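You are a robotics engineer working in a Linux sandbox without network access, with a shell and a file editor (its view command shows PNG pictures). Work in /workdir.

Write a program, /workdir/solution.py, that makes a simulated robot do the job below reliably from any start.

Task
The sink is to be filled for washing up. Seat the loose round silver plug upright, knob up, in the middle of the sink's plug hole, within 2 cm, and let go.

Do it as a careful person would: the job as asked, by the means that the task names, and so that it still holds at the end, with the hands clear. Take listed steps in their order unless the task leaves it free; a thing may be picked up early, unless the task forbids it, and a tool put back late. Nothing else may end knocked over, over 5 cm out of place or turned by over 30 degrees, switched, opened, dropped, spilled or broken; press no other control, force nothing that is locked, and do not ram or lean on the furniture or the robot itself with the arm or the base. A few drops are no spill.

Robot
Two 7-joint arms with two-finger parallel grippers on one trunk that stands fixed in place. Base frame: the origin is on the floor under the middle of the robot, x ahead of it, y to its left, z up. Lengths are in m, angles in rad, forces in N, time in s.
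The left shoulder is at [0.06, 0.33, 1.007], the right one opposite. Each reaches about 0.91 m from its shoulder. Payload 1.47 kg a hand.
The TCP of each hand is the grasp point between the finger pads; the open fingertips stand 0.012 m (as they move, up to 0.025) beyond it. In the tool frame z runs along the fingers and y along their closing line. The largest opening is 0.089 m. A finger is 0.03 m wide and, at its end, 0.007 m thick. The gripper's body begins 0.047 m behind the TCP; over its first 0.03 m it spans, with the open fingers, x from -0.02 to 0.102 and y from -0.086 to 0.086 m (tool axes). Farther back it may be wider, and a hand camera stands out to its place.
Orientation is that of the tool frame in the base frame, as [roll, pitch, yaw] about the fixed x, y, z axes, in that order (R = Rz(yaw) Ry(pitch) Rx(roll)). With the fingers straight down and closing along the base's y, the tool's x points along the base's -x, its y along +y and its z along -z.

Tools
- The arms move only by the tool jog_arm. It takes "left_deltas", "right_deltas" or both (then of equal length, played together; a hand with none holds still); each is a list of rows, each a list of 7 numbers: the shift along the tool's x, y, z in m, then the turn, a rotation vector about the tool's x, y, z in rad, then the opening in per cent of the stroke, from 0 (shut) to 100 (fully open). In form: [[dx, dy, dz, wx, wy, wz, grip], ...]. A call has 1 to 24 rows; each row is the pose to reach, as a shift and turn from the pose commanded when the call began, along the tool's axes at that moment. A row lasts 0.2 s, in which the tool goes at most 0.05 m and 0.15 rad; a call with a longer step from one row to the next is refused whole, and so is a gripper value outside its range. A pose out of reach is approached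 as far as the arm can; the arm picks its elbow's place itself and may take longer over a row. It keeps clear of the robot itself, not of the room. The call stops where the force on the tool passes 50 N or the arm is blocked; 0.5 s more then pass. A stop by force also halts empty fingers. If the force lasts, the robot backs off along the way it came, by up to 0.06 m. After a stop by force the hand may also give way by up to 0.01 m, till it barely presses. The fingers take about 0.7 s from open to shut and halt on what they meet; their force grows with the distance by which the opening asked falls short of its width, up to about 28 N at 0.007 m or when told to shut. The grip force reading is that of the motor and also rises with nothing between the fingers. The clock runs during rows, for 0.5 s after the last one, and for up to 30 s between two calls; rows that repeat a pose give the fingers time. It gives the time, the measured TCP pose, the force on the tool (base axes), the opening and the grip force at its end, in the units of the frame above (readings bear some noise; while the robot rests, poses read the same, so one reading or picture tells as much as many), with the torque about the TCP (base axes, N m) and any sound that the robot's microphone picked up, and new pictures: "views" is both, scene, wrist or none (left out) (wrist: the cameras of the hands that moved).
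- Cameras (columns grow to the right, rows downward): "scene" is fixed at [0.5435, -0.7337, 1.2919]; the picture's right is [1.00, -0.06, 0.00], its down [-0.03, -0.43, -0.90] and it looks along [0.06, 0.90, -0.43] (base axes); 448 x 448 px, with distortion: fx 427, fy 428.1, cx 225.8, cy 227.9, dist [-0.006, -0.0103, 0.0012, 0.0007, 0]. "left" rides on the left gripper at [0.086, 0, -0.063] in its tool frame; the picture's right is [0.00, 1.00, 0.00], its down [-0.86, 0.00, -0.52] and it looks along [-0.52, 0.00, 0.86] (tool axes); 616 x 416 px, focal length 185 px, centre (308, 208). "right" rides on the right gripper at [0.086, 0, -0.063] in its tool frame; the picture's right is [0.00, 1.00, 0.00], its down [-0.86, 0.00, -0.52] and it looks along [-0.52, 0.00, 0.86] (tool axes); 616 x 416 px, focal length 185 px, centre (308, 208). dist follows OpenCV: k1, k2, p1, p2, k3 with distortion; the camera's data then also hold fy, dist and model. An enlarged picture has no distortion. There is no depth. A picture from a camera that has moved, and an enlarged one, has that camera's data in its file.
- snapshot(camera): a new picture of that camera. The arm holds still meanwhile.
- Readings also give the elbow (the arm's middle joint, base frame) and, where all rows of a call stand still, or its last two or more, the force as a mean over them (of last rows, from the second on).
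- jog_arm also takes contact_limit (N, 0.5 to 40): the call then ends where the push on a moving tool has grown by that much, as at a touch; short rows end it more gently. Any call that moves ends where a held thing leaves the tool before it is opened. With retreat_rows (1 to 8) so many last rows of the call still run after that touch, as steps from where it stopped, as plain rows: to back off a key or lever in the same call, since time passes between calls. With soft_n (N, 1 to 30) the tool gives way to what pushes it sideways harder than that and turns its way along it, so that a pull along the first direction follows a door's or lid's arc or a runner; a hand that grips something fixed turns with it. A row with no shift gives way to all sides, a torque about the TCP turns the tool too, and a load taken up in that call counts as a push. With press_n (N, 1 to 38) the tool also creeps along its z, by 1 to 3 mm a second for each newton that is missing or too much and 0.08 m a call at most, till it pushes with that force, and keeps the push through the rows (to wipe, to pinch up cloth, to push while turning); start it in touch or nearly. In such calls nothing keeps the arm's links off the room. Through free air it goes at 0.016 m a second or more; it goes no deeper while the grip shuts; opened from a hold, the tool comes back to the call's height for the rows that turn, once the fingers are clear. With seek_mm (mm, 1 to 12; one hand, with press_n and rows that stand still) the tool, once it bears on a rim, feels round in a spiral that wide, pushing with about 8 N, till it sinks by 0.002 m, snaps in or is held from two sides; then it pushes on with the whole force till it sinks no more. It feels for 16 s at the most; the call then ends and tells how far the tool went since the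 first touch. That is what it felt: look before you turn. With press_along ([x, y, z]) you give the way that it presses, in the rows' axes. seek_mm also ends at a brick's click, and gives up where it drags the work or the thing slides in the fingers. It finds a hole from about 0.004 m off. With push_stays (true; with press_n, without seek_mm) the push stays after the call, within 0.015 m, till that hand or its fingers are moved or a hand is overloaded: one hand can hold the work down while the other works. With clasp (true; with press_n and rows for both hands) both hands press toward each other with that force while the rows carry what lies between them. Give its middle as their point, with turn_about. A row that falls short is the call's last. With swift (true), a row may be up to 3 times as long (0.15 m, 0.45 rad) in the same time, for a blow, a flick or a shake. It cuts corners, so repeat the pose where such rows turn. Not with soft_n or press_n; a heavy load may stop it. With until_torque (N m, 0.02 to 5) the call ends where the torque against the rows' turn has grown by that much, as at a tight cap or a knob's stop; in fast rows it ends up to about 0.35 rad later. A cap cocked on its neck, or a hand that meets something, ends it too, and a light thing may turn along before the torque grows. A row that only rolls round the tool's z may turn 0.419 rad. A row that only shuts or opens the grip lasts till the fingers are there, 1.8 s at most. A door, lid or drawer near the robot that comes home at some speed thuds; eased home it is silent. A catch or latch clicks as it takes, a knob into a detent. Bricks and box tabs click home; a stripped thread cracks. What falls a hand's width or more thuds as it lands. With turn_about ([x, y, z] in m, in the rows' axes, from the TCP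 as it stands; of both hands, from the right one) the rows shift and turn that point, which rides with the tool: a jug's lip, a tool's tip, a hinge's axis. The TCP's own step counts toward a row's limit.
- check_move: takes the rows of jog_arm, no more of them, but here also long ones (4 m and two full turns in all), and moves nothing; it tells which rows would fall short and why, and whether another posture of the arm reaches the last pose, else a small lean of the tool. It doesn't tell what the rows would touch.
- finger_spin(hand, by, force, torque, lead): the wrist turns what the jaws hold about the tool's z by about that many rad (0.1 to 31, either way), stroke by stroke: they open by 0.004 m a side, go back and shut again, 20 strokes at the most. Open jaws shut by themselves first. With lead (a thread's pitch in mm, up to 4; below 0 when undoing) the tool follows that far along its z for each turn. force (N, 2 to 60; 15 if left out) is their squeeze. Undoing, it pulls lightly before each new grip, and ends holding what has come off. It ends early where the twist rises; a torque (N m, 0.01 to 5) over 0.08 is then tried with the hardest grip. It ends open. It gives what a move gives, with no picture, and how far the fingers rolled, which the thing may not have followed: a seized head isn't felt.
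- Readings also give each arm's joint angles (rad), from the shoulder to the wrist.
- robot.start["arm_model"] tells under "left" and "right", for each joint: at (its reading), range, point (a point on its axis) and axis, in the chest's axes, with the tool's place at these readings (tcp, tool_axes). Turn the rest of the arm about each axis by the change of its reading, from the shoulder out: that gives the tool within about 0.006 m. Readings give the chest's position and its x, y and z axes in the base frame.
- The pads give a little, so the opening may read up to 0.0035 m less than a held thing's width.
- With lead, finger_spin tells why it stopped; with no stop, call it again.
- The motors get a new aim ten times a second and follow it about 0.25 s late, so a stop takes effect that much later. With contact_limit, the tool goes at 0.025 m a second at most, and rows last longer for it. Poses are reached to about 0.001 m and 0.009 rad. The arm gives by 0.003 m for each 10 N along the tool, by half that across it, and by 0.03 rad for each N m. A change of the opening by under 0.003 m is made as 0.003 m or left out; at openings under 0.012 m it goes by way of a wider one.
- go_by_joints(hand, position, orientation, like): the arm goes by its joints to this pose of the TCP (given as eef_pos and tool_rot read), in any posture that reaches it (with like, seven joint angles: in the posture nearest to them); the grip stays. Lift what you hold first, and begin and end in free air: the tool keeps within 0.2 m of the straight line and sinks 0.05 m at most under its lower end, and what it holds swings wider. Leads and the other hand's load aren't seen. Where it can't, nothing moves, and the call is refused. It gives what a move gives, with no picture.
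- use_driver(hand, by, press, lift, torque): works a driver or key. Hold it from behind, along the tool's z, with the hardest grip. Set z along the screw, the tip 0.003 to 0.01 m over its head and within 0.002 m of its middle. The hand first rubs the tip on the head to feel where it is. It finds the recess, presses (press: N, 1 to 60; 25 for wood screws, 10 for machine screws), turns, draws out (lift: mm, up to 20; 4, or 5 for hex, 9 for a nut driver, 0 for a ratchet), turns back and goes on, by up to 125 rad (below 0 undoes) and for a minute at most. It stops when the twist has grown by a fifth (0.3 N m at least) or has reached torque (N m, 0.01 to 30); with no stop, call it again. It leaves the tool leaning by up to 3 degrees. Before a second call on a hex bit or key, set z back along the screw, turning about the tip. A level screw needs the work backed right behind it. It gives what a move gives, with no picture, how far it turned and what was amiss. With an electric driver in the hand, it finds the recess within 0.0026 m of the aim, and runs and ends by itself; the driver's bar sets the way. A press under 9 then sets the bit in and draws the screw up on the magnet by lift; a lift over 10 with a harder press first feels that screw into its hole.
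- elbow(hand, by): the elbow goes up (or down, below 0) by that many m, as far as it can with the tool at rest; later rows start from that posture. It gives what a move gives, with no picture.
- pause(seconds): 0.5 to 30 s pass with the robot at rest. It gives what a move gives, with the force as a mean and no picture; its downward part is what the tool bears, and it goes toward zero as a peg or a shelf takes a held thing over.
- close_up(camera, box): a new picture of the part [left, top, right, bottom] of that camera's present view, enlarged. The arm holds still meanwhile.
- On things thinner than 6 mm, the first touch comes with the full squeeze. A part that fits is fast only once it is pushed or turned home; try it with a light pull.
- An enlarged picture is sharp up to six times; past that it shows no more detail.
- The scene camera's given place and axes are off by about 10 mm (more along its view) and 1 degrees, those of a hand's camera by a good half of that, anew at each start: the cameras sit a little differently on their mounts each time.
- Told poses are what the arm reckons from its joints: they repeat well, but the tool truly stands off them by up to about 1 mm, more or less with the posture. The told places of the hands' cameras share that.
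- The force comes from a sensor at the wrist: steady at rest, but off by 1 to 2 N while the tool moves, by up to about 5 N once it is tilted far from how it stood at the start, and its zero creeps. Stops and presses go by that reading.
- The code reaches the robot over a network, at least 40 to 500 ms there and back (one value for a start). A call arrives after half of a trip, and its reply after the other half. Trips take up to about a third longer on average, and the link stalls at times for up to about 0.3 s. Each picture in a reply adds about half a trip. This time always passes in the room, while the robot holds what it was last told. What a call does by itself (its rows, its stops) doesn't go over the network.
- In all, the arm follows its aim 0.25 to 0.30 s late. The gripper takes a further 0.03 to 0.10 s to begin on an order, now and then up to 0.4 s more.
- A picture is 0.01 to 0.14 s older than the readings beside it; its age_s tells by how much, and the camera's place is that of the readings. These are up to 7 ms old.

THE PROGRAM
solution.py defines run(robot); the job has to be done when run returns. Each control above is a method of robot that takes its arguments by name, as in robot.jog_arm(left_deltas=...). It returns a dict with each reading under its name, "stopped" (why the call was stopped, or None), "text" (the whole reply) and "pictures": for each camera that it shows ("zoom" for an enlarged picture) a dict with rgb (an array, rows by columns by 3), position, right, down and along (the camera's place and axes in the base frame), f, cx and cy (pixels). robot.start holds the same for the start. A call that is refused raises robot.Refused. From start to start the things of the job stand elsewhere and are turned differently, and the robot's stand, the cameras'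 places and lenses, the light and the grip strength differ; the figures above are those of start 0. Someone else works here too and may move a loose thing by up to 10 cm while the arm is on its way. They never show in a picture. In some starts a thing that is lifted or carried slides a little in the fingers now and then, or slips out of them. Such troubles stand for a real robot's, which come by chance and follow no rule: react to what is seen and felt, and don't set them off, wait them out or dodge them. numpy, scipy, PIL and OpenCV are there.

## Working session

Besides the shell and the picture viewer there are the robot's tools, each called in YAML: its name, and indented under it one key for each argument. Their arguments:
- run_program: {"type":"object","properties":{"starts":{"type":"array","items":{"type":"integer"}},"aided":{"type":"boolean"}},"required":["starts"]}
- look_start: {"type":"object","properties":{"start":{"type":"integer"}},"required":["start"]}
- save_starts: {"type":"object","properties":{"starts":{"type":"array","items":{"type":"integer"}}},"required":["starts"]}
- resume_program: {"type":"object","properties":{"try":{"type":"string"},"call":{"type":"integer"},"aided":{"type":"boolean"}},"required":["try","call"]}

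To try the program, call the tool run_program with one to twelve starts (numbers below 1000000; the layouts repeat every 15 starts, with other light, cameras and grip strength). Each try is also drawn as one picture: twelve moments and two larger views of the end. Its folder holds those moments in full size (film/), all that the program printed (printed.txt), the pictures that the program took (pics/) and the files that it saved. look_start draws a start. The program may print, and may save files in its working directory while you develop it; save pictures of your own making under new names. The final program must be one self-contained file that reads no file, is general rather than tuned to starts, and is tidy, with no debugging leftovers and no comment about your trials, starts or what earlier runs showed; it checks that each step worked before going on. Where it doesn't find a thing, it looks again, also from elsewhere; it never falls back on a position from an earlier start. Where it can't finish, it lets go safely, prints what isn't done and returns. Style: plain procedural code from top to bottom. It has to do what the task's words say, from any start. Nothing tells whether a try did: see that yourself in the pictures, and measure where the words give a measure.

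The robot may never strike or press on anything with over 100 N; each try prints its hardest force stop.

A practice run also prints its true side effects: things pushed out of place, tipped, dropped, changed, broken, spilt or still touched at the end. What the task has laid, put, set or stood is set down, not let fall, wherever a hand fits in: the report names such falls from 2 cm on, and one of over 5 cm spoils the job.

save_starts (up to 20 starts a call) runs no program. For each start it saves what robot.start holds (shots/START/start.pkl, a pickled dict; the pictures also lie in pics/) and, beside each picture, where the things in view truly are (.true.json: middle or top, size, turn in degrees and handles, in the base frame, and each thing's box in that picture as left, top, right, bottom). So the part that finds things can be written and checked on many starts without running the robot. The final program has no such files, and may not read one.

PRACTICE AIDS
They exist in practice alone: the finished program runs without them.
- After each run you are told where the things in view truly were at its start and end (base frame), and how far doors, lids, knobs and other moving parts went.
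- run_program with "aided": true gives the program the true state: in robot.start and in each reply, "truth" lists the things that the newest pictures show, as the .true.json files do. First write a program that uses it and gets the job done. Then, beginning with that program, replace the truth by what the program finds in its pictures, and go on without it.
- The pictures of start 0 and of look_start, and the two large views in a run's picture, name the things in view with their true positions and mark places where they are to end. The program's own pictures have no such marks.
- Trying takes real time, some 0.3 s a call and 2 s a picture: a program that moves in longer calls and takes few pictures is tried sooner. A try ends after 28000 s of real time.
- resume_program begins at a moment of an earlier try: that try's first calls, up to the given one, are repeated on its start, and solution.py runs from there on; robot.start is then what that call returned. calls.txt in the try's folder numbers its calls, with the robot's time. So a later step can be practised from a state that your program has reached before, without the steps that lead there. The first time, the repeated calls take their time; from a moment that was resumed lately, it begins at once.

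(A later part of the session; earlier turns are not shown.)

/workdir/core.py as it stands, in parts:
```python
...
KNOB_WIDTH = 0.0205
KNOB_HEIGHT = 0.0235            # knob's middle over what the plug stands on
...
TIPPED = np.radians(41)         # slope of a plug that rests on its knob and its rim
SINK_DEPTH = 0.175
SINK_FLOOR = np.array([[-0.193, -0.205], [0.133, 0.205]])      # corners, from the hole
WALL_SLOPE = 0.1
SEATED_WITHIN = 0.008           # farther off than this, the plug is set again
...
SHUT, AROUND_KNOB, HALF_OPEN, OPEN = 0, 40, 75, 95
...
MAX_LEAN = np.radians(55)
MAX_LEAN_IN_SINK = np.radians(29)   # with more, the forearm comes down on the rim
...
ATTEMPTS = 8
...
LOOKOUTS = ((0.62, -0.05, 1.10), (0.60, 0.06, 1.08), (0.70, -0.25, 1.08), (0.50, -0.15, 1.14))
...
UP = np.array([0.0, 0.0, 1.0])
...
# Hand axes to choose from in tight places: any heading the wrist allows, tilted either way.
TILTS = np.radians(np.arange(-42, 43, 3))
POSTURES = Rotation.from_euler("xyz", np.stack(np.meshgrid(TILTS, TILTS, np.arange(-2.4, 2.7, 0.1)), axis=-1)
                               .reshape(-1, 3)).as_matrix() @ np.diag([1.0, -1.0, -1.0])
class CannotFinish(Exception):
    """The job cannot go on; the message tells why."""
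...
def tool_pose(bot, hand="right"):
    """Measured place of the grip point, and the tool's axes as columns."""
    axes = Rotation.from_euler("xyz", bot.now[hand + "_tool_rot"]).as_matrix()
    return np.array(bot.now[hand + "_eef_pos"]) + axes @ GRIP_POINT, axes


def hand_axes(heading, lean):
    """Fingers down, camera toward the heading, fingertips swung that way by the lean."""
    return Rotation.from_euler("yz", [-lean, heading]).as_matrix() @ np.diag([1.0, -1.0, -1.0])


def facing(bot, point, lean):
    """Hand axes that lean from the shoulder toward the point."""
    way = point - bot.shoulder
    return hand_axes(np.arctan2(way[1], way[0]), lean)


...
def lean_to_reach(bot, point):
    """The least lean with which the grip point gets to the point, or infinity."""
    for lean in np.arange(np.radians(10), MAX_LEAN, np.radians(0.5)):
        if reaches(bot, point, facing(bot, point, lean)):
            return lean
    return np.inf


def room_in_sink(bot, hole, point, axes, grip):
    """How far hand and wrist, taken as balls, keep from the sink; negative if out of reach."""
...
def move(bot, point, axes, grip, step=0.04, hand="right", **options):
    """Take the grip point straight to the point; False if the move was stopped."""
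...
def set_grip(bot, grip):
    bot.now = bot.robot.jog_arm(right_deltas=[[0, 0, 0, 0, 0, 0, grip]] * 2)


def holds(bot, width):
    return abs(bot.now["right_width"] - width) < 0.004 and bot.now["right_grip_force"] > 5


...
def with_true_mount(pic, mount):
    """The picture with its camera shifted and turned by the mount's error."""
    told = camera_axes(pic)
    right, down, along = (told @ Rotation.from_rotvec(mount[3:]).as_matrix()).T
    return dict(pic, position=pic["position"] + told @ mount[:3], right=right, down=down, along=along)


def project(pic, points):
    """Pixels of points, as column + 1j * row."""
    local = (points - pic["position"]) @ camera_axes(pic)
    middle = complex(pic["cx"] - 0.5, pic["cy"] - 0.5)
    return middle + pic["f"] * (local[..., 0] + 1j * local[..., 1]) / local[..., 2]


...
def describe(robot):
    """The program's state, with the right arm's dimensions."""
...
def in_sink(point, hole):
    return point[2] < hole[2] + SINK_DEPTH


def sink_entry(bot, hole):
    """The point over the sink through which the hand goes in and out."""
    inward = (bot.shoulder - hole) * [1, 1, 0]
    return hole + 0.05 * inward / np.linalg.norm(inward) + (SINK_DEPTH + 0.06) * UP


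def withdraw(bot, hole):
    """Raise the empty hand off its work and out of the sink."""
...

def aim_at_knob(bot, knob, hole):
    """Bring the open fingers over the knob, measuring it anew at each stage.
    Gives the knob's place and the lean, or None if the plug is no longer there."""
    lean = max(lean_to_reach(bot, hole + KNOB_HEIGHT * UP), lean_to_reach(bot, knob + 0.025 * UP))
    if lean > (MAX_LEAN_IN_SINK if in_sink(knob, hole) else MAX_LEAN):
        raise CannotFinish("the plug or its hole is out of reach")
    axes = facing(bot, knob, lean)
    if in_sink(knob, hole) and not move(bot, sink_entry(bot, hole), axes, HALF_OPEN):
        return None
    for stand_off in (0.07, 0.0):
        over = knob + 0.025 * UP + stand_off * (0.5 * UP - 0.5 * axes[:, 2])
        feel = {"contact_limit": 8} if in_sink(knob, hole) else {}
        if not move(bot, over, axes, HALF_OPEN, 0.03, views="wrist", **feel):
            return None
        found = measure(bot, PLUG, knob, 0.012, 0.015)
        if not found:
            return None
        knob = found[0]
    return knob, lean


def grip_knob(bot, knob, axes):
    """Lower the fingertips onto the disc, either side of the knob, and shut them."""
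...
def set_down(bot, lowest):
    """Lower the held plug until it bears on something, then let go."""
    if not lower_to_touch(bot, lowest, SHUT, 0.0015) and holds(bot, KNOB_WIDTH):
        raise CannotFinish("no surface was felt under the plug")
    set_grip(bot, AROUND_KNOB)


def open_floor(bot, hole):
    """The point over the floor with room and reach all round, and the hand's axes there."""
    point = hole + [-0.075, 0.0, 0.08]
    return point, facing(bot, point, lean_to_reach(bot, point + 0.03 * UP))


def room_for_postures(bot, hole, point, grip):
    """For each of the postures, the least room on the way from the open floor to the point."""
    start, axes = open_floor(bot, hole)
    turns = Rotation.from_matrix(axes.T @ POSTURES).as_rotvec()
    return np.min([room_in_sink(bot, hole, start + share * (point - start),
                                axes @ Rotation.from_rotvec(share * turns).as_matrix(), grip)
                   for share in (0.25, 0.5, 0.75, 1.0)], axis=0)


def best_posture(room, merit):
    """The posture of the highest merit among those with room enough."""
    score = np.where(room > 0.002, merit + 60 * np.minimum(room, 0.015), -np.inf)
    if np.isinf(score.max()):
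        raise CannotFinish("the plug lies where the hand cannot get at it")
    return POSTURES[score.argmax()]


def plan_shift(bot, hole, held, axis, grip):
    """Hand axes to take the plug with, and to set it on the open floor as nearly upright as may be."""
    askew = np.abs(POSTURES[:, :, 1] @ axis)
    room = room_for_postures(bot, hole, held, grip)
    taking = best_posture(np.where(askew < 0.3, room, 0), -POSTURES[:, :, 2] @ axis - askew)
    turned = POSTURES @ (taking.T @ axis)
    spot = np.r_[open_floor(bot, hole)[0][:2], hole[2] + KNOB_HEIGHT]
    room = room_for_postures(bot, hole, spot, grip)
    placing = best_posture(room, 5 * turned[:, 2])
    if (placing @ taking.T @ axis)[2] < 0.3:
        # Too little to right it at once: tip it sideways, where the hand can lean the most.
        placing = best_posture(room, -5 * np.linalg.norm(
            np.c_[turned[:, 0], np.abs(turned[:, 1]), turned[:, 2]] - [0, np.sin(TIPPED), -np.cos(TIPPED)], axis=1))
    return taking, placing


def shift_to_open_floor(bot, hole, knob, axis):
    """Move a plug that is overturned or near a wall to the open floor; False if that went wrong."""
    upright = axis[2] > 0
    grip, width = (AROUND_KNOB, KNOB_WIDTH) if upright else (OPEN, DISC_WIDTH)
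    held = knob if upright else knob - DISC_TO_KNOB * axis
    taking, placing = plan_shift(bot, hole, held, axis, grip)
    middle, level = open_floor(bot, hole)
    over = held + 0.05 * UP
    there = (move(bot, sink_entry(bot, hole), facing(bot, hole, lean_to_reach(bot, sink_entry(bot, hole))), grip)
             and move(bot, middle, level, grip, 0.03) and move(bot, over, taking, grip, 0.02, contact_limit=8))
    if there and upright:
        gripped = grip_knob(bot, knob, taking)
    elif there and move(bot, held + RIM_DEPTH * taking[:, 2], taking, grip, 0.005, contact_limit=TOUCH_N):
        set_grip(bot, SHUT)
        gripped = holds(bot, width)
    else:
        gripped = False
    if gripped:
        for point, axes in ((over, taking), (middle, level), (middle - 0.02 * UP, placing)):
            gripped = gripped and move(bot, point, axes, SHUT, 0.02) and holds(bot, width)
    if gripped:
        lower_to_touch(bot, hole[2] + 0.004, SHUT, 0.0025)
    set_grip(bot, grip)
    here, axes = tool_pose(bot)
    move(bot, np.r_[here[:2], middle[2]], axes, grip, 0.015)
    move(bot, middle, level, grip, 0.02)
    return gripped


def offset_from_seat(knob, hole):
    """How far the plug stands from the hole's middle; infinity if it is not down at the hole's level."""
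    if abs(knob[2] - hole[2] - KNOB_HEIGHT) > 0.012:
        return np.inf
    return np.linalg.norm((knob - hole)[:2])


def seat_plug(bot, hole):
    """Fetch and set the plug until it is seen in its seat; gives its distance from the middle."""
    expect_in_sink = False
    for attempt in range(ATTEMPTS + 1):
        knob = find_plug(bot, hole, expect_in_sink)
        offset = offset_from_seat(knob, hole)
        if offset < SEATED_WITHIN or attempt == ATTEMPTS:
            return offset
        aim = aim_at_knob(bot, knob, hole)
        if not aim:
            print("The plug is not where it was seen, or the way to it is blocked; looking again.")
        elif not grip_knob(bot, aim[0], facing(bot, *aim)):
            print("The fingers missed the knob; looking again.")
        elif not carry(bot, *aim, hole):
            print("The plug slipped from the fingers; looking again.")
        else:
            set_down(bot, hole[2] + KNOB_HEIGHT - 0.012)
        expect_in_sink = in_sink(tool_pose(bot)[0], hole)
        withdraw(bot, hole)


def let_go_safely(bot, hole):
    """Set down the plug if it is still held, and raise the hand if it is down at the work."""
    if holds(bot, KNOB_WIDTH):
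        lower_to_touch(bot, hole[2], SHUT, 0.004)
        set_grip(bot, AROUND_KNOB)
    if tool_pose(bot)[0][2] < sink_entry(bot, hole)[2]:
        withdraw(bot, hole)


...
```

```bash
cd /workdir && cat > t3.py <<'E'
exec(open('core.py').read())
import pickle,time
bot=describe(SimpleNamespace(start=pickle.load(open('shots/0/start.pkl','rb'))))
def ang(R): return np.degrees([np.arctan2(R[1,0],R[0,0]),np.arcsin(R[2,0]),np.arcsin(R[2,1])]).round()
for hole in (np.array([0.823,-0.275,0.74]),np.array([0.873,-0.225,0.74])):
 print(hole)
 for x in (-0.075,-0.09):
  rooms={y:room_for_postures(bot,hole,hole+[x,y,0.023],95) for y in (-0.06,0,0.06)}
  rel={y:room_for_postures(bot,hole,hole+[x,y,0.03],95) for y in (-0.06,0,0.06)}
  for y in rooms:
   for az in (90,-90,110,-110,70,-70):
    a,t=np.radians([az,139]);n=np.array([np.sin(t)*np.cos(a),np.sin(t)*np.sin(a),np.cos(t)])
    ok=(rooms[y]>0.01)&(np.abs(POSTURES[:,:,1]@n)<0.25)
    res=[]
    for y2 in rel:
        nt=n@POSTURES[ok]   # in tool
        ups=POSTURES[rel[y2]>0.01][:,2,:]
        u=nt@ups.T
        res.append(round(np.degrees(np.arccos(u.max()))))
    print(x,y,az,res)
E
python3 t3.py
```

```text
[ 0.823 -0.275  0.74 ]
-0.075 -0.06 90 [50, 51, 48]
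-0.075 -0.06 -90 [55, 57, 55]
-0.075 -0.06 110 [50, 50, 49]
-0.075 -0.06 -110 [54, 56, 53]
-0.075 -0.06 70 [49, 49, 49]
-0.075 -0.06 -70 [57, 58, 55]
-0.075 0 90 [49, 50, 48]
-0.075 0 -90 [49, 51, 49]
-0.075 0 110 [50, 51, 49]
-0.075 0 -110 [50, 50, 48]
-0.075 0 70 [51, 51, 50]
-0.075 0 -70 [49, 49, 49]
-0.075 0.06 90 [55, 56, 53]
-0.075 0.06 -90 [49, 51, 49]
-0.075 0.06 110 [53, 55, 53]
-0.075 0.06 -110 [50, 50, 48]
-0.075 0.06 70 [58, 61, 58]
-0.075 0.06 -70 [49, 49, 49]
-0.09 -0.06 90 [50, 51, 48]
-0.09 -0.06 -90 [56, 57, 55]
-0.09 -0.06 110 [49, 50, 49]
-0.09 -0.06 -110 [54, 56, 53]
-0.09 -0.06 70 [50, 50, 49]
-0.09 -0.06 -70 [57, 58, 55]
-0.09 0 90 [50, 51, 48]
-0.09 0 -90 [49, 51, 49]
-0.09 0 110 [50, 50, 49]
-0.09 0 -110 [50, 50, 48]
-0.09 0 70 [50, 51, 49]
-0.09 0 -70 [50, 50, 50]
-0.09 0.06 90 [56, 57, 55]
-0.09 0.06 -90 [50, 51, 49]
-0.09 0.06 110 [53, 55, 53]
-0.09 0.06 -110 [50, 50, 48]
-0.09 0.06 70 [57, 59, 57]
-0.09 0.06 -70 [50, 50, 50]
[ 0.873 -0.225  0.74 ]
-0.075 -0.06 90 [66, 66, 67]
-0.075 -0.06 -90 [65, 62, 61]
-0.075 -0.06 110 [64, 65, 65]
-0.075 -0.06 -110 [63, 60, 59]
-0.075 -0.06 70 [70, 68, 69]
-0.075 -0.06 -70 [69, 66, 65]
-0.075 0 90 [68, 65, 66]
-0.075 0 -90 [61, 62, 63]
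-0.075 0 110 [66, 63, 64]
-0.075 0 -110 [62, 63, 62]
-0.075 0 70 [70, 67, 68]
-0.075 0 -70 [65, 66, 65]
-0.075 0.06 90 [70, 68, 68]
-0.075 0.06 -90 [61, 62, 64]
-0.075 0.06 110 [66, 68, 68]
-0.075 0.06 -110 [60, 61, 63]
-0.075 0.06 70 [75, 72, 72]
-0.075 0.06 -70 [65, 68, 68]
-0.09 -0.06 90 [65, 65, 68]
-0.09 -0.06 -90 [65, 63, 63]
-0.09 -0.06 110 [64, 65, 68]
-0.09 -0.06 -110 [66, 65, 64]
-0.09 -0.06 70 [68, 70, 69]
-0.09 -0.06 -70 [67, 65, 64]
-0.09 0 90 [66, 66, 69]
-0.09 0 -90 [63, 63, 63]
-0.09 0 110 [64, 66, 69]
-0.09 0 -110 [63, 65, 65]
-0.09 0 70 [74, 73, 71]
-0.09 0 -70 [64, 64, 64]
-0.09 0.06 90 [73, 73, 76]
-0.09 0.06 -90 [62, 62, 65]
-0.09 0.06 110 [67, 69, 72]
-0.09 0.06 -110 [63, 65, 67]
-0.09 0.06 70 [76, 75, 73]
-0.09 0.06 -70 [62, 62, 65]
```

```bash
cd /workdir && python3 - <<'E'
s=open('core.py').read()
a=s.index('def best_posture(');b=s.index('def shift_to_open_floor(')
s=s[:a]+'''def plan_shift(bot, hole, held, axis, grip):
    """Hand axes to take the plug with, and to set it down with on the open floor: near enough
    to upright to settle that way, or else tipped sideways, from where the next shift rights it."""
    spot = np.r_[open_floor(bot, hole)[0][:2], hole[2] + KNOB_HEIGHT]
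    takings, taking_ease = usable_postures(bot, hole, held, grip)
    placings, placing_ease = usable_postures(bot, hole, spot, grip)
    askew = np.abs(takings[:, :, 1] @ axis)
    takings, taking_ease = takings[askew < 0.3], (taking_ease - 0.5 * askew)[askew < 0.3]
    if not len(takings) or not len(placings):
        raise CannotFinish("the plug lies where the hand cannot get at it")
    for goal in (UP, np.array([0.0, -np.sin(TIPPED), -np.cos(TIPPED)])):
        miss = np.arccos(((axis @ takings) @ (goal @ placings).T).clip(-1, 1))
        score = taking_ease[:, None] + placing_ease - miss
        take, place = np.unravel_index(score.argmax(), score.shape)
        if miss[take, place] < SETTLES_UPRIGHT:
            break
    return takings[take], placings[place]


'''+s[b:]
a=s.index('def room_for_postures(');b=s.index('def plan_shift(')
s=s[:a]+'''def usable_postures(bot, hole, point, grip):
    """The postures that clear the sink all the way from the open floor to the point, and for
    each a mark that favours room and an upright hand."""
    start, axes = open_floor(bot, hole)
    turns = Rotation.from_matrix(axes.T @ POSTURES).as_rotvec()
    room = np.min([room_in_sink(bot, hole, start + share * (point - start),
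                                axes @ Rotation.from_rotvec(share * turns).as_matrix(), grip)
                   for share in (0.25, 0.5, 0.75, 1.0)], axis=0)
    ease = 15 * np.minimum(room, 0.015) - 0.3 * POSTURES[:, 2, 2] - 0.02 * np.linalg.norm(turns, axis=1)
    return POSTURES[room > 0.002], ease[room > 0.002]


'''+s[b:]
s=s.replace('np.arange(-42, 43, 3)','np.arange(-40, 41, 4)').replace('np.arange(-2.4, 2.7, 0.1)','np.arange(-2.3, 2.7, 0.15)')
s=s.replace('SINK_DEPTH = 0.175\n','SETTLES_UPRIGHT = np.radians(75)    # set on its rim with less tilt, the plug drops upright\nSINK_DEPTH = 0.175\n')
open('core.py','w').write(s)
E
python3 t2.py
```

```text
[ 0.823 -0.225  0.74 ] 13.500000000000005
(-0.129, 0.144) 0 180 [-54. -20.  -0.] [-89.  20.   0.] room 0.015 -> tilt 140 az -89 0.3
(-0.075, 0) 0 180 [ 6. 20.  0.] [ 83. -20.   4.] room 0.033 -> tilt 140 az -91 0.5
(-0.075, 0.0) 90 139 [ 92. -36.   6.] [ 49.  40. -18.] room 0.016 -> tilt 62 az 55 0.2
(-0.075, 0.0) -90 139 [-89. -36.   0.] [-46.  40.  15.] room 0.018 -> tilt 62 az -52 0.2
(-0.075, 0.0) 0 139 [ 6. -0.  4.] [-89.   0.   0.] room 0.085 -> tilt 139 az -90 0.3
(-0.075, 0.0) 180 139 [-3. 28.  7.] [-72. -36. -10.] room 0.013 -> tilt 75 az 103 0.2
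(-0.104, 0.15) -52 139 [126.  40.  12.] [-72. -36.  -6.] room 0.025 -> tilt 63 az 106 0.2
(-0.143, 0.168) 0 0 [-54. -12.   0.] [ 83. -12.   0.] room 0.016 -> tilt 0 az 95 0.2
(-0.146, -0.127) 45 139 [ 32. -32.  14.] [ 49.  40. -21.] room 0.014 -> tilt 59 az 71 0.2
[ 0.823 -0.275  0.74 ] 12.500000000000004
(-0.129, 0.144) 0 180 [-46. -20.   0.] [-89.  20.   0.] room 0.024 -> tilt 140 az -89 0.2
(-0.075, 0) 0 180 [ 6. 16.  0.] [ 83. -24.   4.] room 0.043 -> tilt 140 az -91 0.6
(-0.075, 0.0) 90 139 [ 92. -36.   3.] [57. 40. -9.] room 0.017 -> tilt 63 az 60 0.2
(-0.075, 0.0) -90 139 [-89. -36.   0.] [-46.  40.  18.] room 0.018 -> tilt 62 az -53 0.2
(-0.075, 0.0) 0 139 [6. 4. 4.] [-89.   4.   0.] room 0.08 -> tilt 139 az -90 0.3
(-0.075, 0.0) 180 139 [-3.  0.  4.] [92.  0.  0.] room 0.085 -> tilt 139 az -90 0.2
(-0.104, 0.15) -52 139 [-54. -36. -10.] [-46.  40.  18.] room 0.015 -> tilt 62 az -53 0.2
(-0.143, 0.168) 0 0 [-54. -12.   0.] [ 74. -12.   0.] room 0.016 -> tilt 0 az 123 0.2
(-0.146, -0.127) 45 139 [ 32. -36.  16.] [ 49.  40. -21.] room 0.011 -> tilt 54 az 69 0.2
[ 0.873 -0.225  0.74 ] 26.500000000000025
(-0.129, 0.144) 0 180 [ 23.  16. -15.] [14.  8. 24.] room 0.018 -> tilt 140 az -91 0.2
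(-0.075, 0) 0 180 [ 6. 20.  0.] [32.  0. 36.] room 0.033 -> tilt 139 az -90 0.2
(-0.075, 0.0) 90 139 [-89.  36. -13.] [-115.  -28.   -7.] room 0.014 -> tilt 75 az 66 0.2
(-0.075, 0.0) -90 139 [92. 40.  6.] [-115.  -28.   -7.] room 0.02 -> tilt 70 az 62 0.2
(-0.075, 0.0) 0 139 [6. 8. 4.] [-115.    4.  -20.] room 0.067 -> tilt 139 az -89 0.2
(-0.075, 0.0) 180 139 [ 6.  8. -4.] [83.  8.  8.] room 0.068 -> tilt 139 az -91 0.2
(-0.104, 0.15) -52 139 [-54.  -4. -12.] [-89.  -4.  -8.] room 0.017 -> tilt 139 az -91 0.2
(-0.143, 0.168) 0 0 [-37.  -8. -12.] [-72.  -8. -12.] room 0.015 -> tilt 0 az 139 0.2
(-0.146, -0.127) 45 139 [32. -8. -4.] [-106.   -8.   -8.] room 0.013 -> tilt 138 az -89 0.2
```

```bash
cd /workdir && python3 - <<'E'
s=open('core.py').read()
def rep(a,b):
    global s
    assert s.count(a)==1,a
    s=s.replace(a,b)
rep("- 0.3 * POSTURES[:, 2, 2]","- 0.15 * POSTURES[:, 2, 2]")
rep('''def aim_at_knob(bot, knob, hole):
    """Bring the open fingers over the knob, measuring it anew at each stage.
    Gives the knob's place and the lean, or None if the plug is no longer there."""
    lean = max(lean_to_reach(bot, hole + KNOB_HEIGHT * UP), lean_to_reach(bot, knob + 0.025 * UP))
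    if lean > (MAX_LEAN_IN_SINK if in_sink(knob, hole) else MAX_LEAN):
        raise CannotFinish("the plug or its hole is out of reach")
    axes = facing(bot, knob, lean)
''','''def carrying_lean(bot, knob, hole):
    """The lean that reaches both the knob and the hole, or None if the sink leaves no room for it."""
    lean = max(lean_to_reach(bot, hole + KNOB_HEIGHT * UP), lean_to_reach(bot, knob + 0.025 * UP))
    if not in_sink(knob, hole):
        if lean > MAX_LEAN:
            raise CannotFinish("the plug or its hole is out of reach")
    elif lean > MAX_LEAN_IN_SINK or room_in_sink(bot, hole, knob, facing(bot, knob, lean), HALF_OPEN) < 0.01:
        return None
    return lean


def aim_at_knob(bot, knob, lean, hole):
    """Bring the open fingers over the knob, measuring it anew at each stage.
    Gives the knob's place, or None if the plug is no longer there."""
    axes = facing(bot, knob, lean)
''')
rep("    return knob, lean\n","    return knob\n")
a=s.index('def seat_plug(');b=s.index('def let_go_safely(')
s=s[:a]+'''def bring_to_hole(bot, knob, lean, hole):
    """Take the upright plug by its knob and set it on the hole."""
    knob = aim_at_knob(bot, knob, lean, hole)
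    if knob is None:
        print("The plug is not where it was seen, or the way to it is blocked; looking again.")
    elif not grip_knob(bot, knob, facing(bot, knob, lean)):
        print("The fingers missed the knob; looking again.")
    elif not carry(bot, knob, lean, hole):
        print("The plug slipped from the fingers; looking again.")
    else:
        set_down(bot, hole[2] + KNOB_HEIGHT - 0.012)


def seat_plug(bot, hole):
    """Fetch and set the plug until it is seen in its seat; gives its distance from the middle."""
    expect_in_sink = False
    for attempt in range(ATTEMPTS + 1):
        knob, axis = find_plug(bot, hole, expect_in_sink)
        offset = offset_from_seat(knob, hole) if axis[2] > 0 else np.inf
        if offset < SEATED_WITHIN or attempt == ATTEMPTS:
            return offset
        lean = carrying_lean(bot, knob, hole) if axis[2] > 0 else None
        if lean:
            bring_to_hole(bot, knob, lean, hole)
        elif not shift_to_open_floor(bot, hole, knob, axis):
            print("The plug could not be shifted in the sink; looking again.")
        expect_in_sink = in_sink(tool_pose(bot)[0], hole)
        withdraw(bot, hole)


'''+s[b:]
open('core.py','w').write(s)
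E
cat > tumble_tail.py <<'E'


import pickle
_DATA=[];_n=[0];_carry=carry
def _truth(r):
    for t in r.get('truth',[]):
        if t['name']=='plug':
            c=np.array(t['centre']);k=np.array(t['handles'][0]);n=k-c;tl=np.radians(t['tilt'])
            h=n[:2]/max(np.linalg.norm(n[:2]),1e-9)
            return k,np.r_[h*np.sin(tl),np.cos(tl)]
def carry(bot,knob,lean,hole):
    if _n[0]: return _carry(bot,knob,lean,hole)
    p,R=tool_pose(bot);move(bot,p+0.07*UP,R,0,0.02)
    if not holds(bot,KNOB_WIDTH): return False
    _n[0]=1
    rng=np.random.default_rng(int(bot.robot.start['pictures']['right']['rgb'].sum()))
    q=hole+[rng.uniform(-0.15,-0.05),rng.uniform(-0.12,0.12),0.27]
    side=1 if q[1]>hole[1] else -1
    move(bot,q,hand_axes(side*rng.uniform(0.3,1.4),rng.uniform(1.3,1.5)),0)
    set_grip(bot,60);bot.robot.pause(seconds=3)
    move(bot,q+0.02*UP,facing(bot,q,0.5),60)
    return False
E
cat > truth_tail.py <<'E'
_find=find_plug
def find_plug(bot,hole,expect):
    o=sink_entry(bot,hole)+0.02*UP
    got=None
    for p in ([np.array(LOOKOUTS[0])] if not _n[0] else [o,o+[-0.04,0.07,0],o+[-0.04,-0.07,0]]):
        move(bot,p,facing(bot,p,bot.look_down_lean),OPEN,views='wrist')
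        t=_truth(bot.now);got=t or got
        if t and _n[0]:
            view=with_true_mount(bot.now['pictures']['right'],bot.mount)
            m=project(view,t[0]);h=36;w=53;c=int(np.clip(m.real,w,616-w));r=int(np.clip(m.imag,h,416-h))
            z=with_true_mount(bot.robot.close_up(camera='right',box=[c-w,r-h,c+w,r+h])['pictures']['zoom'],bot.mount)
            _DATA.append((hole,t,view,z));pickle.dump(_DATA,open('data.pkl','wb'))
    print('PLUG',(got[0]-hole).round(3),'tilt %.0f az %.0f'%(np.degrees(np.arccos(got[1][2])),np.degrees(np.arctan2(got[1][1],got[1][0]))),end='; ')
    return got
E
cat > log_tail.py <<'E'


_TXT=open('log.txt','w')
class _Spy:
    def __init__(s,r): s.r=r;s.start=r.start;s.Refused=r.Refused
    def __getattr__(s,n):
        def f(**k):
            o=getattr(s.r,n)(**k)
            if 'right_eef_pos' in o:
                ex=[l for l in o['text'].split('\n') if not l.startswith(('left_','right_','chest','t:','right joints','left joints'))]
                print(n,len(k.get('right_deltas',[])),o['t'],o['right_eef_pos'],o['right_tool_rot'],'F',o['right_ft_force'],'w',o['right_width'],o['right_grip_force'],o['right_joint angles'],ex,file=_TXT,flush=True)
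                ex=[l for l in ex if 'out of reach' in l or 'heard' in l or ('stopped' in l and ('as was asked' not in l or k.get('contact_limit')!=3))]
                if ex: print('[NOTE',o['t'],str(ex)[:130],end='] ')
            return o
        return f
def _wrap(name,show):
    g=globals()[name]
    def f(*a,**k):
        o=g(*a,**k);show(a,o);return o
    globals()[name]=f
def _ang(R): return np.degrees([np.arctan2(R[1,0],R[0,0]),np.arcsin(R[2,0]),np.arcsin(R[2,1])]).round()
_wrap('fit_shape',lambda a,o:print('  fit',o[0].round(4),o[-1].round(2),file=_TXT,flush=True))
_wrap('plan_shift',lambda a,o:print('plan',_ang(o[0]),_ang(o[1]),'to %.0f'%np.degrees(np.arccos((o[1]@o[0].T@a[3])[2])),end='; '))
_wrap('shift_to_open_floor',lambda a,o:print('shift',o,end='; '))
_wrap('grip_knob',lambda a,o:print('grip',o,'dz %.1f'%((tool_pose(a[0])[0][2]-a[1][2])*1000),end='; '))
_wrap('carry',lambda a,o:print('carry',o,a[0].now['t'],'' if o else tool_pose(a[0])[0].round(3),end='; '))
_run=run
def run(robot): _run(_Spy(robot))
E
cat core.py tumble_tail.py truth_tail.py log_tail.py > solution.py
```

```text
(no output)
```

run_program:
  starts: [0,1,5,8,2,4]
  aided: true

```text
start 0: the program ran to its end; ended at 148 s after 73 calls; force stops 0; side effects: none; picture: runs/015_start0/film.png
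truly, at the start (base frame, m): plug middle [0.655, 0.069, 0.925], turned 0.0 degrees; kitchen sink plug hole top [0.823, -0.225, 0.74], turned -90.0 degrees; microwave door middle [0.708, 0.556, 0.991], turned to 0.0 degrees (shut 0.0, open 100.0); microwave power dial middle [0.68, 0.326, 1.044], turned to 180.0 degrees (shut 0.0, open 180.0); microwave timer dial middle [0.68, 0.326, 0.947], turned to -0.0 degrees (shut 0.0, open 300.0)
truly, at the end (base frame, m): plug middle [0.825, -0.225, 0.753], turned -170.0 degrees; kitchen sink plug hole top [0.823, -0.225, 0.74], turned -90.0 degrees; microwave door middle [0.708, 0.556, 0.991], turned to 0.0 degrees (shut 0.0, open 100.0); tub of dish soap middle [0.745, -0.605, 0.932], turned 0.0 degrees; microwave power dial middle [0.68, 0.326, 1.044], turned to 180.0 degrees (shut 0.0, open 180.0); sponge middle [0.628, -0.69, 0.926]; microwave timer dial middle [0.68, 0.326, 0.947], turned to -0.0 degrees (shut 0.0, open 300.0)
truly, parts that move: microwave door turns from 0 (shut) to 100 (open) degrees: 0 at the start, 0 to 0 on the way, 0 at the end; microwave power dial turns from 0 (shut) to 180 (open) degrees: 180 at the start, 180 to 180 on the way, 180 at the end; microwave timer dial turns from 0 (shut) to 300 (open) degrees: -0 at the start, -0 to -0 on the way, -0 at the end; tap spout turns from 0 (shut) to 60 (open) degrees: 60 at the start, 60 to 60 on the way, 60 at the end; tap lever turns from 0 (shut) to 40 (open) degrees: 0 at the start, 0 to 0 on the way, 0 at the end; right sink unit sink cupboard door turns from 0 (shut) to 94 (open) degrees: 0 at the start, 0 to 0 on the way, 0 at the end
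PLUG [-0.168  0.295  0.193] tilt 3 az 90; grip True dz -4.3; [NOTE 46.9 ['heard: thud']] carry False 54.0 [ 0.748 -0.264  1.031]; The plug slipped from the fingers; looking again.
PLUG [-0.062 -0.016  0.009] tilt 138 az 90; plan [ 92. -36.   6.] [ 49.  40. -21.] to 61; [NOTE 88.8 ['stopped in row 19 (right hand): the arm was blocked (forearm on something outside); the commanded pose is now the measured one']] shift True; PLUG [-0.077 -0.025  0.021] tilt 0 az 0; grip True dz -4.6; carry True 130.2 ; PLUG [0.002 0.    0.021] tilt 0 az 0; Done: the plug stands knob up, 2 mm from the middle of the plug hole.

start 1: the program ran to its end; ended at 110 s after 53 calls; force stops 0; side effects: none; picture: runs/015_start1/film.png
truly, at the start (base frame, m): plug middle [0.655, 0.019, 0.925], turned 0.0 degrees; kitchen sink plug hole top [0.823, -0.275, 0.74], turned -90.0 degrees; microwave power dial middle [0.68, 0.276, 1.044], turned to 180.0 degrees (shut 0.0, open 180.0); microwave timer dial middle [0.68, 0.276, 0.947], turned to -0.0 degrees (shut 0.0, open 300.0)
truly, at the end (base frame, m): plug middle [0.824, -0.275, 0.754], turned 13.0 degrees; kitchen sink plug hole top [0.823, -0.275, 0.74], turned -90.0 degrees; tap spout middle [0.989, -0.342, 1.182], turned to 60.0 degrees (shut 0.0, open 60.0); microwave power dial middle [0.68, 0.276, 1.044], turned to 180.0 degrees (shut 0.0, open 180.0); microwave door middle [0.708, 0.506, 0.991], turned to 0.0 degrees (shut 0.0, open 100.0); microwave timer dial middle [0.68, 0.276, 0.947], turned to -0.0 degrees (shut 0.0, open 300.0)
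truly, parts that move: microwave power dial turns from 0 (shut) to 180 (open) degrees: 180 at the start, 180 to 180 on the way, 180 at the end; microwave timer dial turns from 0 (shut) to 300 (open) degrees: -0 at the start, -0 to -0 on the way, -0 at the end; microwave door turns from 0 (shut) to 100 (open) degrees: 0 at the start, 0 to 0 on the way, 0 at the end; tap spout turns from 0 (shut) to 60 (open) degrees: 60 at the start, 60 to 60 on the way, 60 at the end; tap lever turns from 0 (shut) to 40 (open) degrees: 0 at the start, 0 to 0 on the way, 0 at the end; left sink unit sink cupboard door turns from 0 (shut) to 94 (open) degrees: 0 at the start, 0 to 0 on the way, 0 at the end
PLUG [-0.169  0.295  0.192] tilt 3 az 90; grip True dz -4.8; [NOTE 46.6 ['heard: thud']] carry False 53.7 [ 0.739 -0.196  1.032]; The plug slipped from the fingers; looking again.
PLUG [-0.098  0.083  0.02 ] tilt 0 az 0; grip True dz -4.8; carry True 90.5 ; PLUG [-0.     0.     0.021] tilt 0 az 0; Done: the plug stands knob up, 1 mm from the middle of the plug hole.

start 5: the program ran to its end; ended at 147 s after 73 calls; force stops 0; side effects: none; picture: runs/015_start5/film.png
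truly, at the start (base frame, m): plug middle [0.705, 0.069, 0.925], turned 0.0 degrees; kitchen sink plug hole top [0.873, -0.225, 0.74], turned -90.0 degrees; microwave door middle [0.758, 0.556, 0.991], turned to 0.0 degrees (shut 0.0, open 100.0); microwave power dial middle [0.73, 0.326, 1.044], turned to 180.0 degrees (shut 0.0, open 180.0)
truly, at the end (base frame, m): plug middle [0.874, -0.224, 0.753], turned 28.0 degrees; kitchen sink plug hole top [0.873, -0.225, 0.74], turned -90.0 degrees; tap lever middle [1.078, -0.285, 0.982], turned to 0.0 degrees (shut 0.0, open 40.0); tap spout middle [1.039, -0.292, 1.182], turned to 60.0 degrees (shut 0.0, open 60.0); microwave door middle [0.758, 0.556, 0.991], turned to 0.0 degrees (shut 0.0, open 100.0); sponge middle [0.678, -0.69, 0.926]; microwave power dial middle [0.73, 0.326, 1.044], turned to 180.0 degrees (shut 0.0, open 180.0)
truly, parts that move: microwave door turns from 0 (shut) to 100 (open) degrees: 0 at the start, 0 to 0 on the way, 0 at the end; microwave power dial turns from 0 (shut) to 180 (open) degrees: 180 at the start, 180 to 180 on the way, 180 at the end; microwave timer dial turns from 0 (shut) to 300 (open) degrees: -0 at the start, -0 to -0 on the way, -0 at the end; tap lever turns from 0 (shut) to 40 (open) degrees: 0 at the start, 0 to 0 on the way, 0 at the end; tap spout turns from 0 (shut) to 60 (open) degrees: 60 at the start, 60 to 60 on the way, 60 at the end; left sink unit sink cupboard door turns from 0 (shut) to 94 (open) degrees: 0 at the start, 0 to 0 on the way, 0 at the end; right sink unit sink cupboard door turns from 0 (shut) to 94 (open) degrees: 0 at the start, 0 to 0 on the way, 0 at the end
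PLUG [-0.169  0.295  0.194] tilt 3 az 90; grip True dz -3.2; [NOTE 43.9 ['heard: thud']] carry False 51.5 [ 0.77  -0.115  1.029]; The plug slipped from the fingers; looking again.
PLUG [-0.105  0.115  0.022] tilt 0 az 0; plan [6. 8. 0.] [6. 8. 0.] to 0; grip True dz -6.1; shift True; [NOTE 96.9 ['right hand out of reach, approached as far as the arm can: row 2 (row 2: the arm is stretched; short by 0.028 m and 0.0 rad)']] PLUG [-0.075 -0.     0.022] tilt 0 az 0; grip True dz -3.6; carry True 129.8 ; PLUG [0.    0.001 0.022] tilt 0 az 0; Done: the plug stands knob up, 1 mm from the middle of the plug hole.

start 8: the program ran to its end; ended at 94 s after 53 calls; force stops 0; side effects: none; picture: runs/015_start8/film.png
truly, at the start (base frame, m): plug middle [0.705, 0.069, 0.925], turned 0.0 degrees; kitchen sink plug hole top [0.873, -0.225, 0.74], turned -90.0 degrees; microwave power dial middle [0.73, 0.326, 1.044], turned to 180.0 degrees (shut 0.0, open 180.0); microwave timer dial middle [0.73, 0.326, 0.947], turned to -0.0 degrees (shut 0.0, open 300.0)
truly, at the end (base frame, m): plug middle [0.873, -0.226, 0.754], turned 31.0 degrees; kitchen sink plug hole top [0.873, -0.225, 0.74], turned -90.0 degrees; microwave power dial middle [0.73, 0.326, 1.044], turned to 180.0 degrees (shut 0.0, open 180.0); tub of dish soap middle [0.868, -0.69, 0.932], turned 0.0 degrees; microwave timer dial middle [0.73, 0.326, 0.947], turned to -0.0 degrees (shut 0.0, open 300.0)
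truly, parts that move: microwave power dial turns from 0 (shut) to 180 (open) degrees: 180 at the start, 180 to 180 on the way, 180 at the end; microwave timer dial turns from 0 (shut) to 300 (open) degrees: -0 at the start, -0 to -0 on the way, -0 at the end; tap lever turns from 0 (shut) to 40 (open) degrees: 0 at the start, 0 to 0 on the way, 0 at the end; left sink unit sink cupboard door turns from 0 (shut) to 94 (open) degrees: 0 at the start, 0 to 0 on the way, 0 at the end
PLUG [-0.168  0.295  0.196] tilt 3 az 90; grip True dz -4.0; [NOTE 39.8 ['heard: thud']] carry False 47.2 [ 0.772 -0.195  1.027]; The plug slipped from the fingers; looking again.
PLUG [-0.089  0.048  0.024] tilt 0 az 0; grip True dz -3.9; carry True 79.5 ; PLUG [ 0.    -0.001  0.025] tilt 0 az 0; Done: the plug stands knob up, 1 mm from the middle of the plug hole.

start 2: the program ran to its end; ended at 127 s after 74 calls; force stops 0; side effects: none; picture: runs/015_start2/film.png
truly, at the start (base frame, m): plug middle [0.655, 0.069, 0.925], turned 0.0 degrees; kitchen sink plug hole top [0.823, -0.225, 0.74], turned -90.0 degrees; microwave power dial middle [0.68, 0.326, 1.044], turned to 180.0 degrees (shut 0.0, open 180.0); microwave timer dial middle [0.68, 0.326, 0.947], turned to -0.0 degrees (shut 0.0, open 300.0)
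truly, at the end (base frame, m): plug middle [0.824, -0.226, 0.753], turned 12.0 degrees; kitchen sink plug hole top [0.823, -0.225, 0.74], turned -90.0 degrees; tap spout middle [0.989, -0.292, 1.182], turned to 60.0 degrees (shut 0.0, open 60.0); tub of dish soap middle [0.747, -0.605, 0.932], turned 0.0 degrees; microwave power dial middle [0.68, 0.326, 1.044], turned to 180.0 degrees (shut 0.0, open 180.0); sponge middle [0.628, -0.69, 0.926]; microwave door middle [0.708, 0.556, 0.991], turned to 0.0 degrees (shut 0.0, open 100.0)
truly, parts that move: microwave power dial turns from 0 (shut) to 180 (open) degrees: 180 at the start, 180 to 180 on the way, 180 at the end; microwave timer dial turns from 0 (shut) to 300 (open) degrees: -0 at the start, -0 to -0 on the way, -0 at the end; microwave door turns from 0 (shut) to 100 (open) degrees: 0 at the start, 0 to 0 on the way, 0 at the end; tap spout turns from 0 (shut) to 60 (open) degrees: 60 at the start, 60 to 60 on the way, 60 at the end; tap lever turns from 0 (shut) to 40 (open) degrees: 0 at the start, 0 to 0 on the way, 0 at the end; left sink unit sink cupboard door turns from 0 (shut) to 94 (open) degrees: 0 at the start, 0 to 0 on the way, 0 at the end; right sink unit sink cupboard door turns from 0 (shut) to 94 (open) degrees: 0 at the start, 0 to 0 on the way, 0 at the end
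PLUG [-0.168  0.296  0.194] tilt 3 az 90; grip True dz -5.0; [NOTE 39.4 ['heard: thud']] carry False 45.5 [ 0.68  -0.125  1.03 ]; The plug slipped from the fingers; looking again.
PLUG [-0.15   0.111  0.022] tilt 0 az 0; plan [6. 0. 0.] [6. 0. 0.] to 0; grip True dz -6.6; shift True; PLUG [-0.075  0.001  0.022] tilt 0 az 0; grip True dz -4.7; carry True 112.5 ; PLUG [ 0.001 -0.     0.022] tilt 0 az 0; Done: the plug stands knob up, 1 mm from the middle of the plug hole.

start 4: the program ran to its end; ended at 100 s after 54 calls; force stops 0; side effects: none; picture: runs/015_start4/film.png
truly, at the start (base frame, m): plug middle [0.655, 0.019, 0.925], turned 0.0 degrees; kitchen sink plug hole top [0.823, -0.275, 0.74], turned -90.0 degrees; microwave power dial middle [0.68, 0.276, 1.044], turned to 180.0 degrees (shut 0.0, open 180.0); microwave timer dial middle [0.68, 0.276, 0.947], turned to -0.0 degrees (shut 0.0, open 300.0)
truly, at the end (base frame, m): plug middle [0.822, -0.275, 0.754], turned -54.0 degrees; kitchen sink plug hole top [0.823, -0.275, 0.74], turned -90.0 degrees; tap spout middle [0.989, -0.342, 1.182], turned to 60.0 degrees (shut 0.0, open 60.0); tub of dish soap middle [0.896, -0.655, 0.932], turned 0.0 degrees; microwave power dial middle [0.68, 0.276, 1.044], turned to 180.0 degrees (shut 0.0, open 180.0); sponge middle [0.628, -0.74, 0.926]; microwave door middle [0.708, 0.506, 0.991], turned to 0.0 degrees (shut 0.0, open 100.0); microwave timer dial middle [0.68, 0.276, 0.947], turned to -0.0 degrees (shut 0.0, open 300.0)
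truly, parts that move: microwave power dial turns from 0 (shut) to 180 (open) degrees: 180 at the start, 180 to 180 on the way, 180 at the end; microwave timer dial turns from 0 (shut) to 300 (open) degrees: -0 at the start, -0 to -0 on the way, -0 at the end; microwave door turns from 0 (shut) to 100 (open) degrees: 0 at the start, 0 to 0 on the way, 0 at the end; tap spout turns from 0 (shut) to 60 (open) degrees: 60 at the start, 60 to 60 on the way, 60 at the end; tap lever turns from 0 (shut) to 40 (open) degrees: 0 at the start, 0 to 0 on the way, 0 at the end; right sink unit sink cupboard door turns from 0 (shut) to 94 (open) degrees: 0 at the start, 0 to 0 on the way, 0 at the end
PLUG [-0.167  0.296  0.195] tilt 3 az 90; grip True dz -4.7; [NOTE 45.8 ['heard: thud']] carry False 53.1 [ 0.725 -0.305  1.029]; The plug slipped from the fingers; looking again.
PLUG [-0.055 -0.042  0.023] tilt 0 az 0; grip True dz -4.5; carry True 84.2 ; PLUG [-0.     0.001  0.024] tilt 0 az 0; Done: the plug stands knob up, 1 mm from the middle of the plug hole.
```

```bash
cd /workdir && grep -v "^  fit" runs/015_start0/log.txt | cut -c1-260 | sed -n 20,36p; ls runs/015_start0/film
```

```text
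jog_arm 3 59.8 [0.7275, -0.1626, 1.0138] [3.141, -0.543, 0.246] F [0.1, 0.5, 0.5] w 0.084 0.0 [0.201, 0.363, 0.051, 1.651, -0.03, 0.585, 0.017] []
jog_arm 4 62.2 [0.7297, -0.3024, 1.0125] [-3.14, -0.543, 0.045] F [0.1, 0.4, 0.6] w 0.084 0.1 [0.061, 0.302, -0.024, 1.74, 0.021, 0.559, -0.019] []
jog_arm 3 64.8 [0.7751, -0.2325, 0.9957] [-3.14, -0.187, 0.134] F [-0.2, -0.1, 0.8] w 0.084 0.1 [0.131, 0.864, 0.009, 0.738, -0.005, 1.353, 0.002] []
jog_arm 6 66.9 [0.7505, -0.2253, 0.8388] [-3.138, -0.171, 0.151] F [-0.2, 0.1, 0.3] w 0.084 0.0 [0.14, 0.798, 0.016, 1.3, -0.009, 0.873, 0.002] []
jog_arm 13 70.5 [0.7573, -0.2385, 0.8242] [2.997, 0.63, 1.599] F [0.0, -0.2, 0.3] w 0.084 0.1 [0.354, 1.054, -0.07, 0.944, -0.62, 1.246, -1.091] []
jog_arm 12 74.6 [0.7593, -0.2424, 0.7679] [3.009, 0.628, 1.604] F [0.0, -0.1, 0.1] w 0.084 0.0 [0.346, 1.162, -0.073, 0.906, -0.621, 1.192, -1.063] []
jog_arm 2 76.3 [0.7598, -0.2421, 0.7694] [3.007, 0.63, 1.602] F [-0.3, -0.4, 2.6] w 0.0672 27.9 [0.346, 1.161, -0.075, 0.904, -0.621, 1.194, -1.061] []
jog_arm 3 78.0 [0.7578, -0.2378, 0.8237] [3.008, 0.628, 1.602] F [0.3, -0.1, -0.3] w 0.0672 27.7 [0.354, 1.068, -0.068, 0.92, -0.613, 1.262, -1.101] []
jog_arm 13 81.5 [0.7489, -0.2258, 0.8383] [3.14, -0.183, 0.15] F [0.0, 0.0, -0.6] w 0.0672 28.0 [0.143, 0.782, 0.012, 1.332, -0.014, 0.845, 0.009] []
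jog_arm 9 84.3 [0.751, -0.2355, 0.8166] [-2.655, -0.696, 0.855] F [0.2, 0.3, -0.2] w 0.0672 27.4 [-0.412, 1.152, 0.618, 1.031, 0.293, 1.136, -1.279] []
jog_arm 23 88.8 [0.7583, -0.2345, 0.7931] [-2.691, -0.712, 0.878] F [0.1, 0.4, -0.3] w 0.0672 28.8 [-0.394, 1.204, 0.613, 1.002, 0.284, 1.094, -1.316] ['the right forearm leant on something, up to 48 N', 'hardest press of base, trunk or arm so far: 44 N', 'sto
jog_arm 2 90.3 [0.7585, -0.2345, 0.7932] [-2.693, -0.712, 0.881] F [-0.1, 0.3, 0.6] w 0.0844 0.1 [-0.394, 1.203, 0.613, 1.002, 0.284, 1.094, -1.319] ['the right forearm leant on something, up to 10 N', 'hardest press of base, trunk or arm so far: 44 N', 'stops
jog_arm 3 92.0 [0.7587, -0.2357, 0.8356] [-2.691, -0.712, 0.878] F [0.0, 0.2, 0.2] w 0.0844 0.0 [-0.407, 1.131, 0.621, 1.016, 0.291, 1.138, -1.278] ['the right forearm leant on something, up to 8 N', 'hardest press of base, trunk or arm so far: 44 N', 'stops s
jog_arm 9 94.8 [0.7499, -0.2254, 0.8391] [-3.138, -0.175, 0.146] F [0.1, 0.3, 0.1] w 0.0844 0.0 [0.138, 0.792, 0.017, 1.309, -0.014, 0.866, 0.009] ['hardest press of base, trunk or arm so far: 44 N', 'stops so far: 1']
jog_arm 4 96.5 [0.7498, -0.2252, 0.8887] [-3.138, -0.173, 0.148] F [-0.4, 0.3, 0.0] w 0.0352 0.0 [0.136, 0.74, 0.021, 1.253, -0.012, 0.977, 0.009] ['hardest press of base, trunk or arm so far: 44 N', 'stops so far: 1']
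jog_arm 4 98.2 [0.776, -0.2314, 0.9933] [-3.138, -0.171, 0.148] F [-0.1, 0.2, 0.0] w 0.0664 0.1 [0.127, 0.904, 0.019, 0.668, -0.01, 1.396, -0.009] ['hardest press of base, trunk or arm so far: 44 N', 'stops so far: 1']
jog_arm 3 99.8 [0.7687, -0.2338, 1.0137] [3.135, -0.55, 0.141] F [0.2, 0.2, 0.1] w 0.0844 0.0 [0.124, 0.456, 0.016, 1.517, -0.017, 0.621, 0.007] ['hardest press of base, trunk or arm so far: 44 N', 'stops so far: 1']
00_0s.png
01_15s.png
02_28s.png
03_41s.png
04_54s.png
05_65s.png
06_81s.png
07_95s.png
08_107s.png
09_120s.png
10_135s.png
11_148s.png
```

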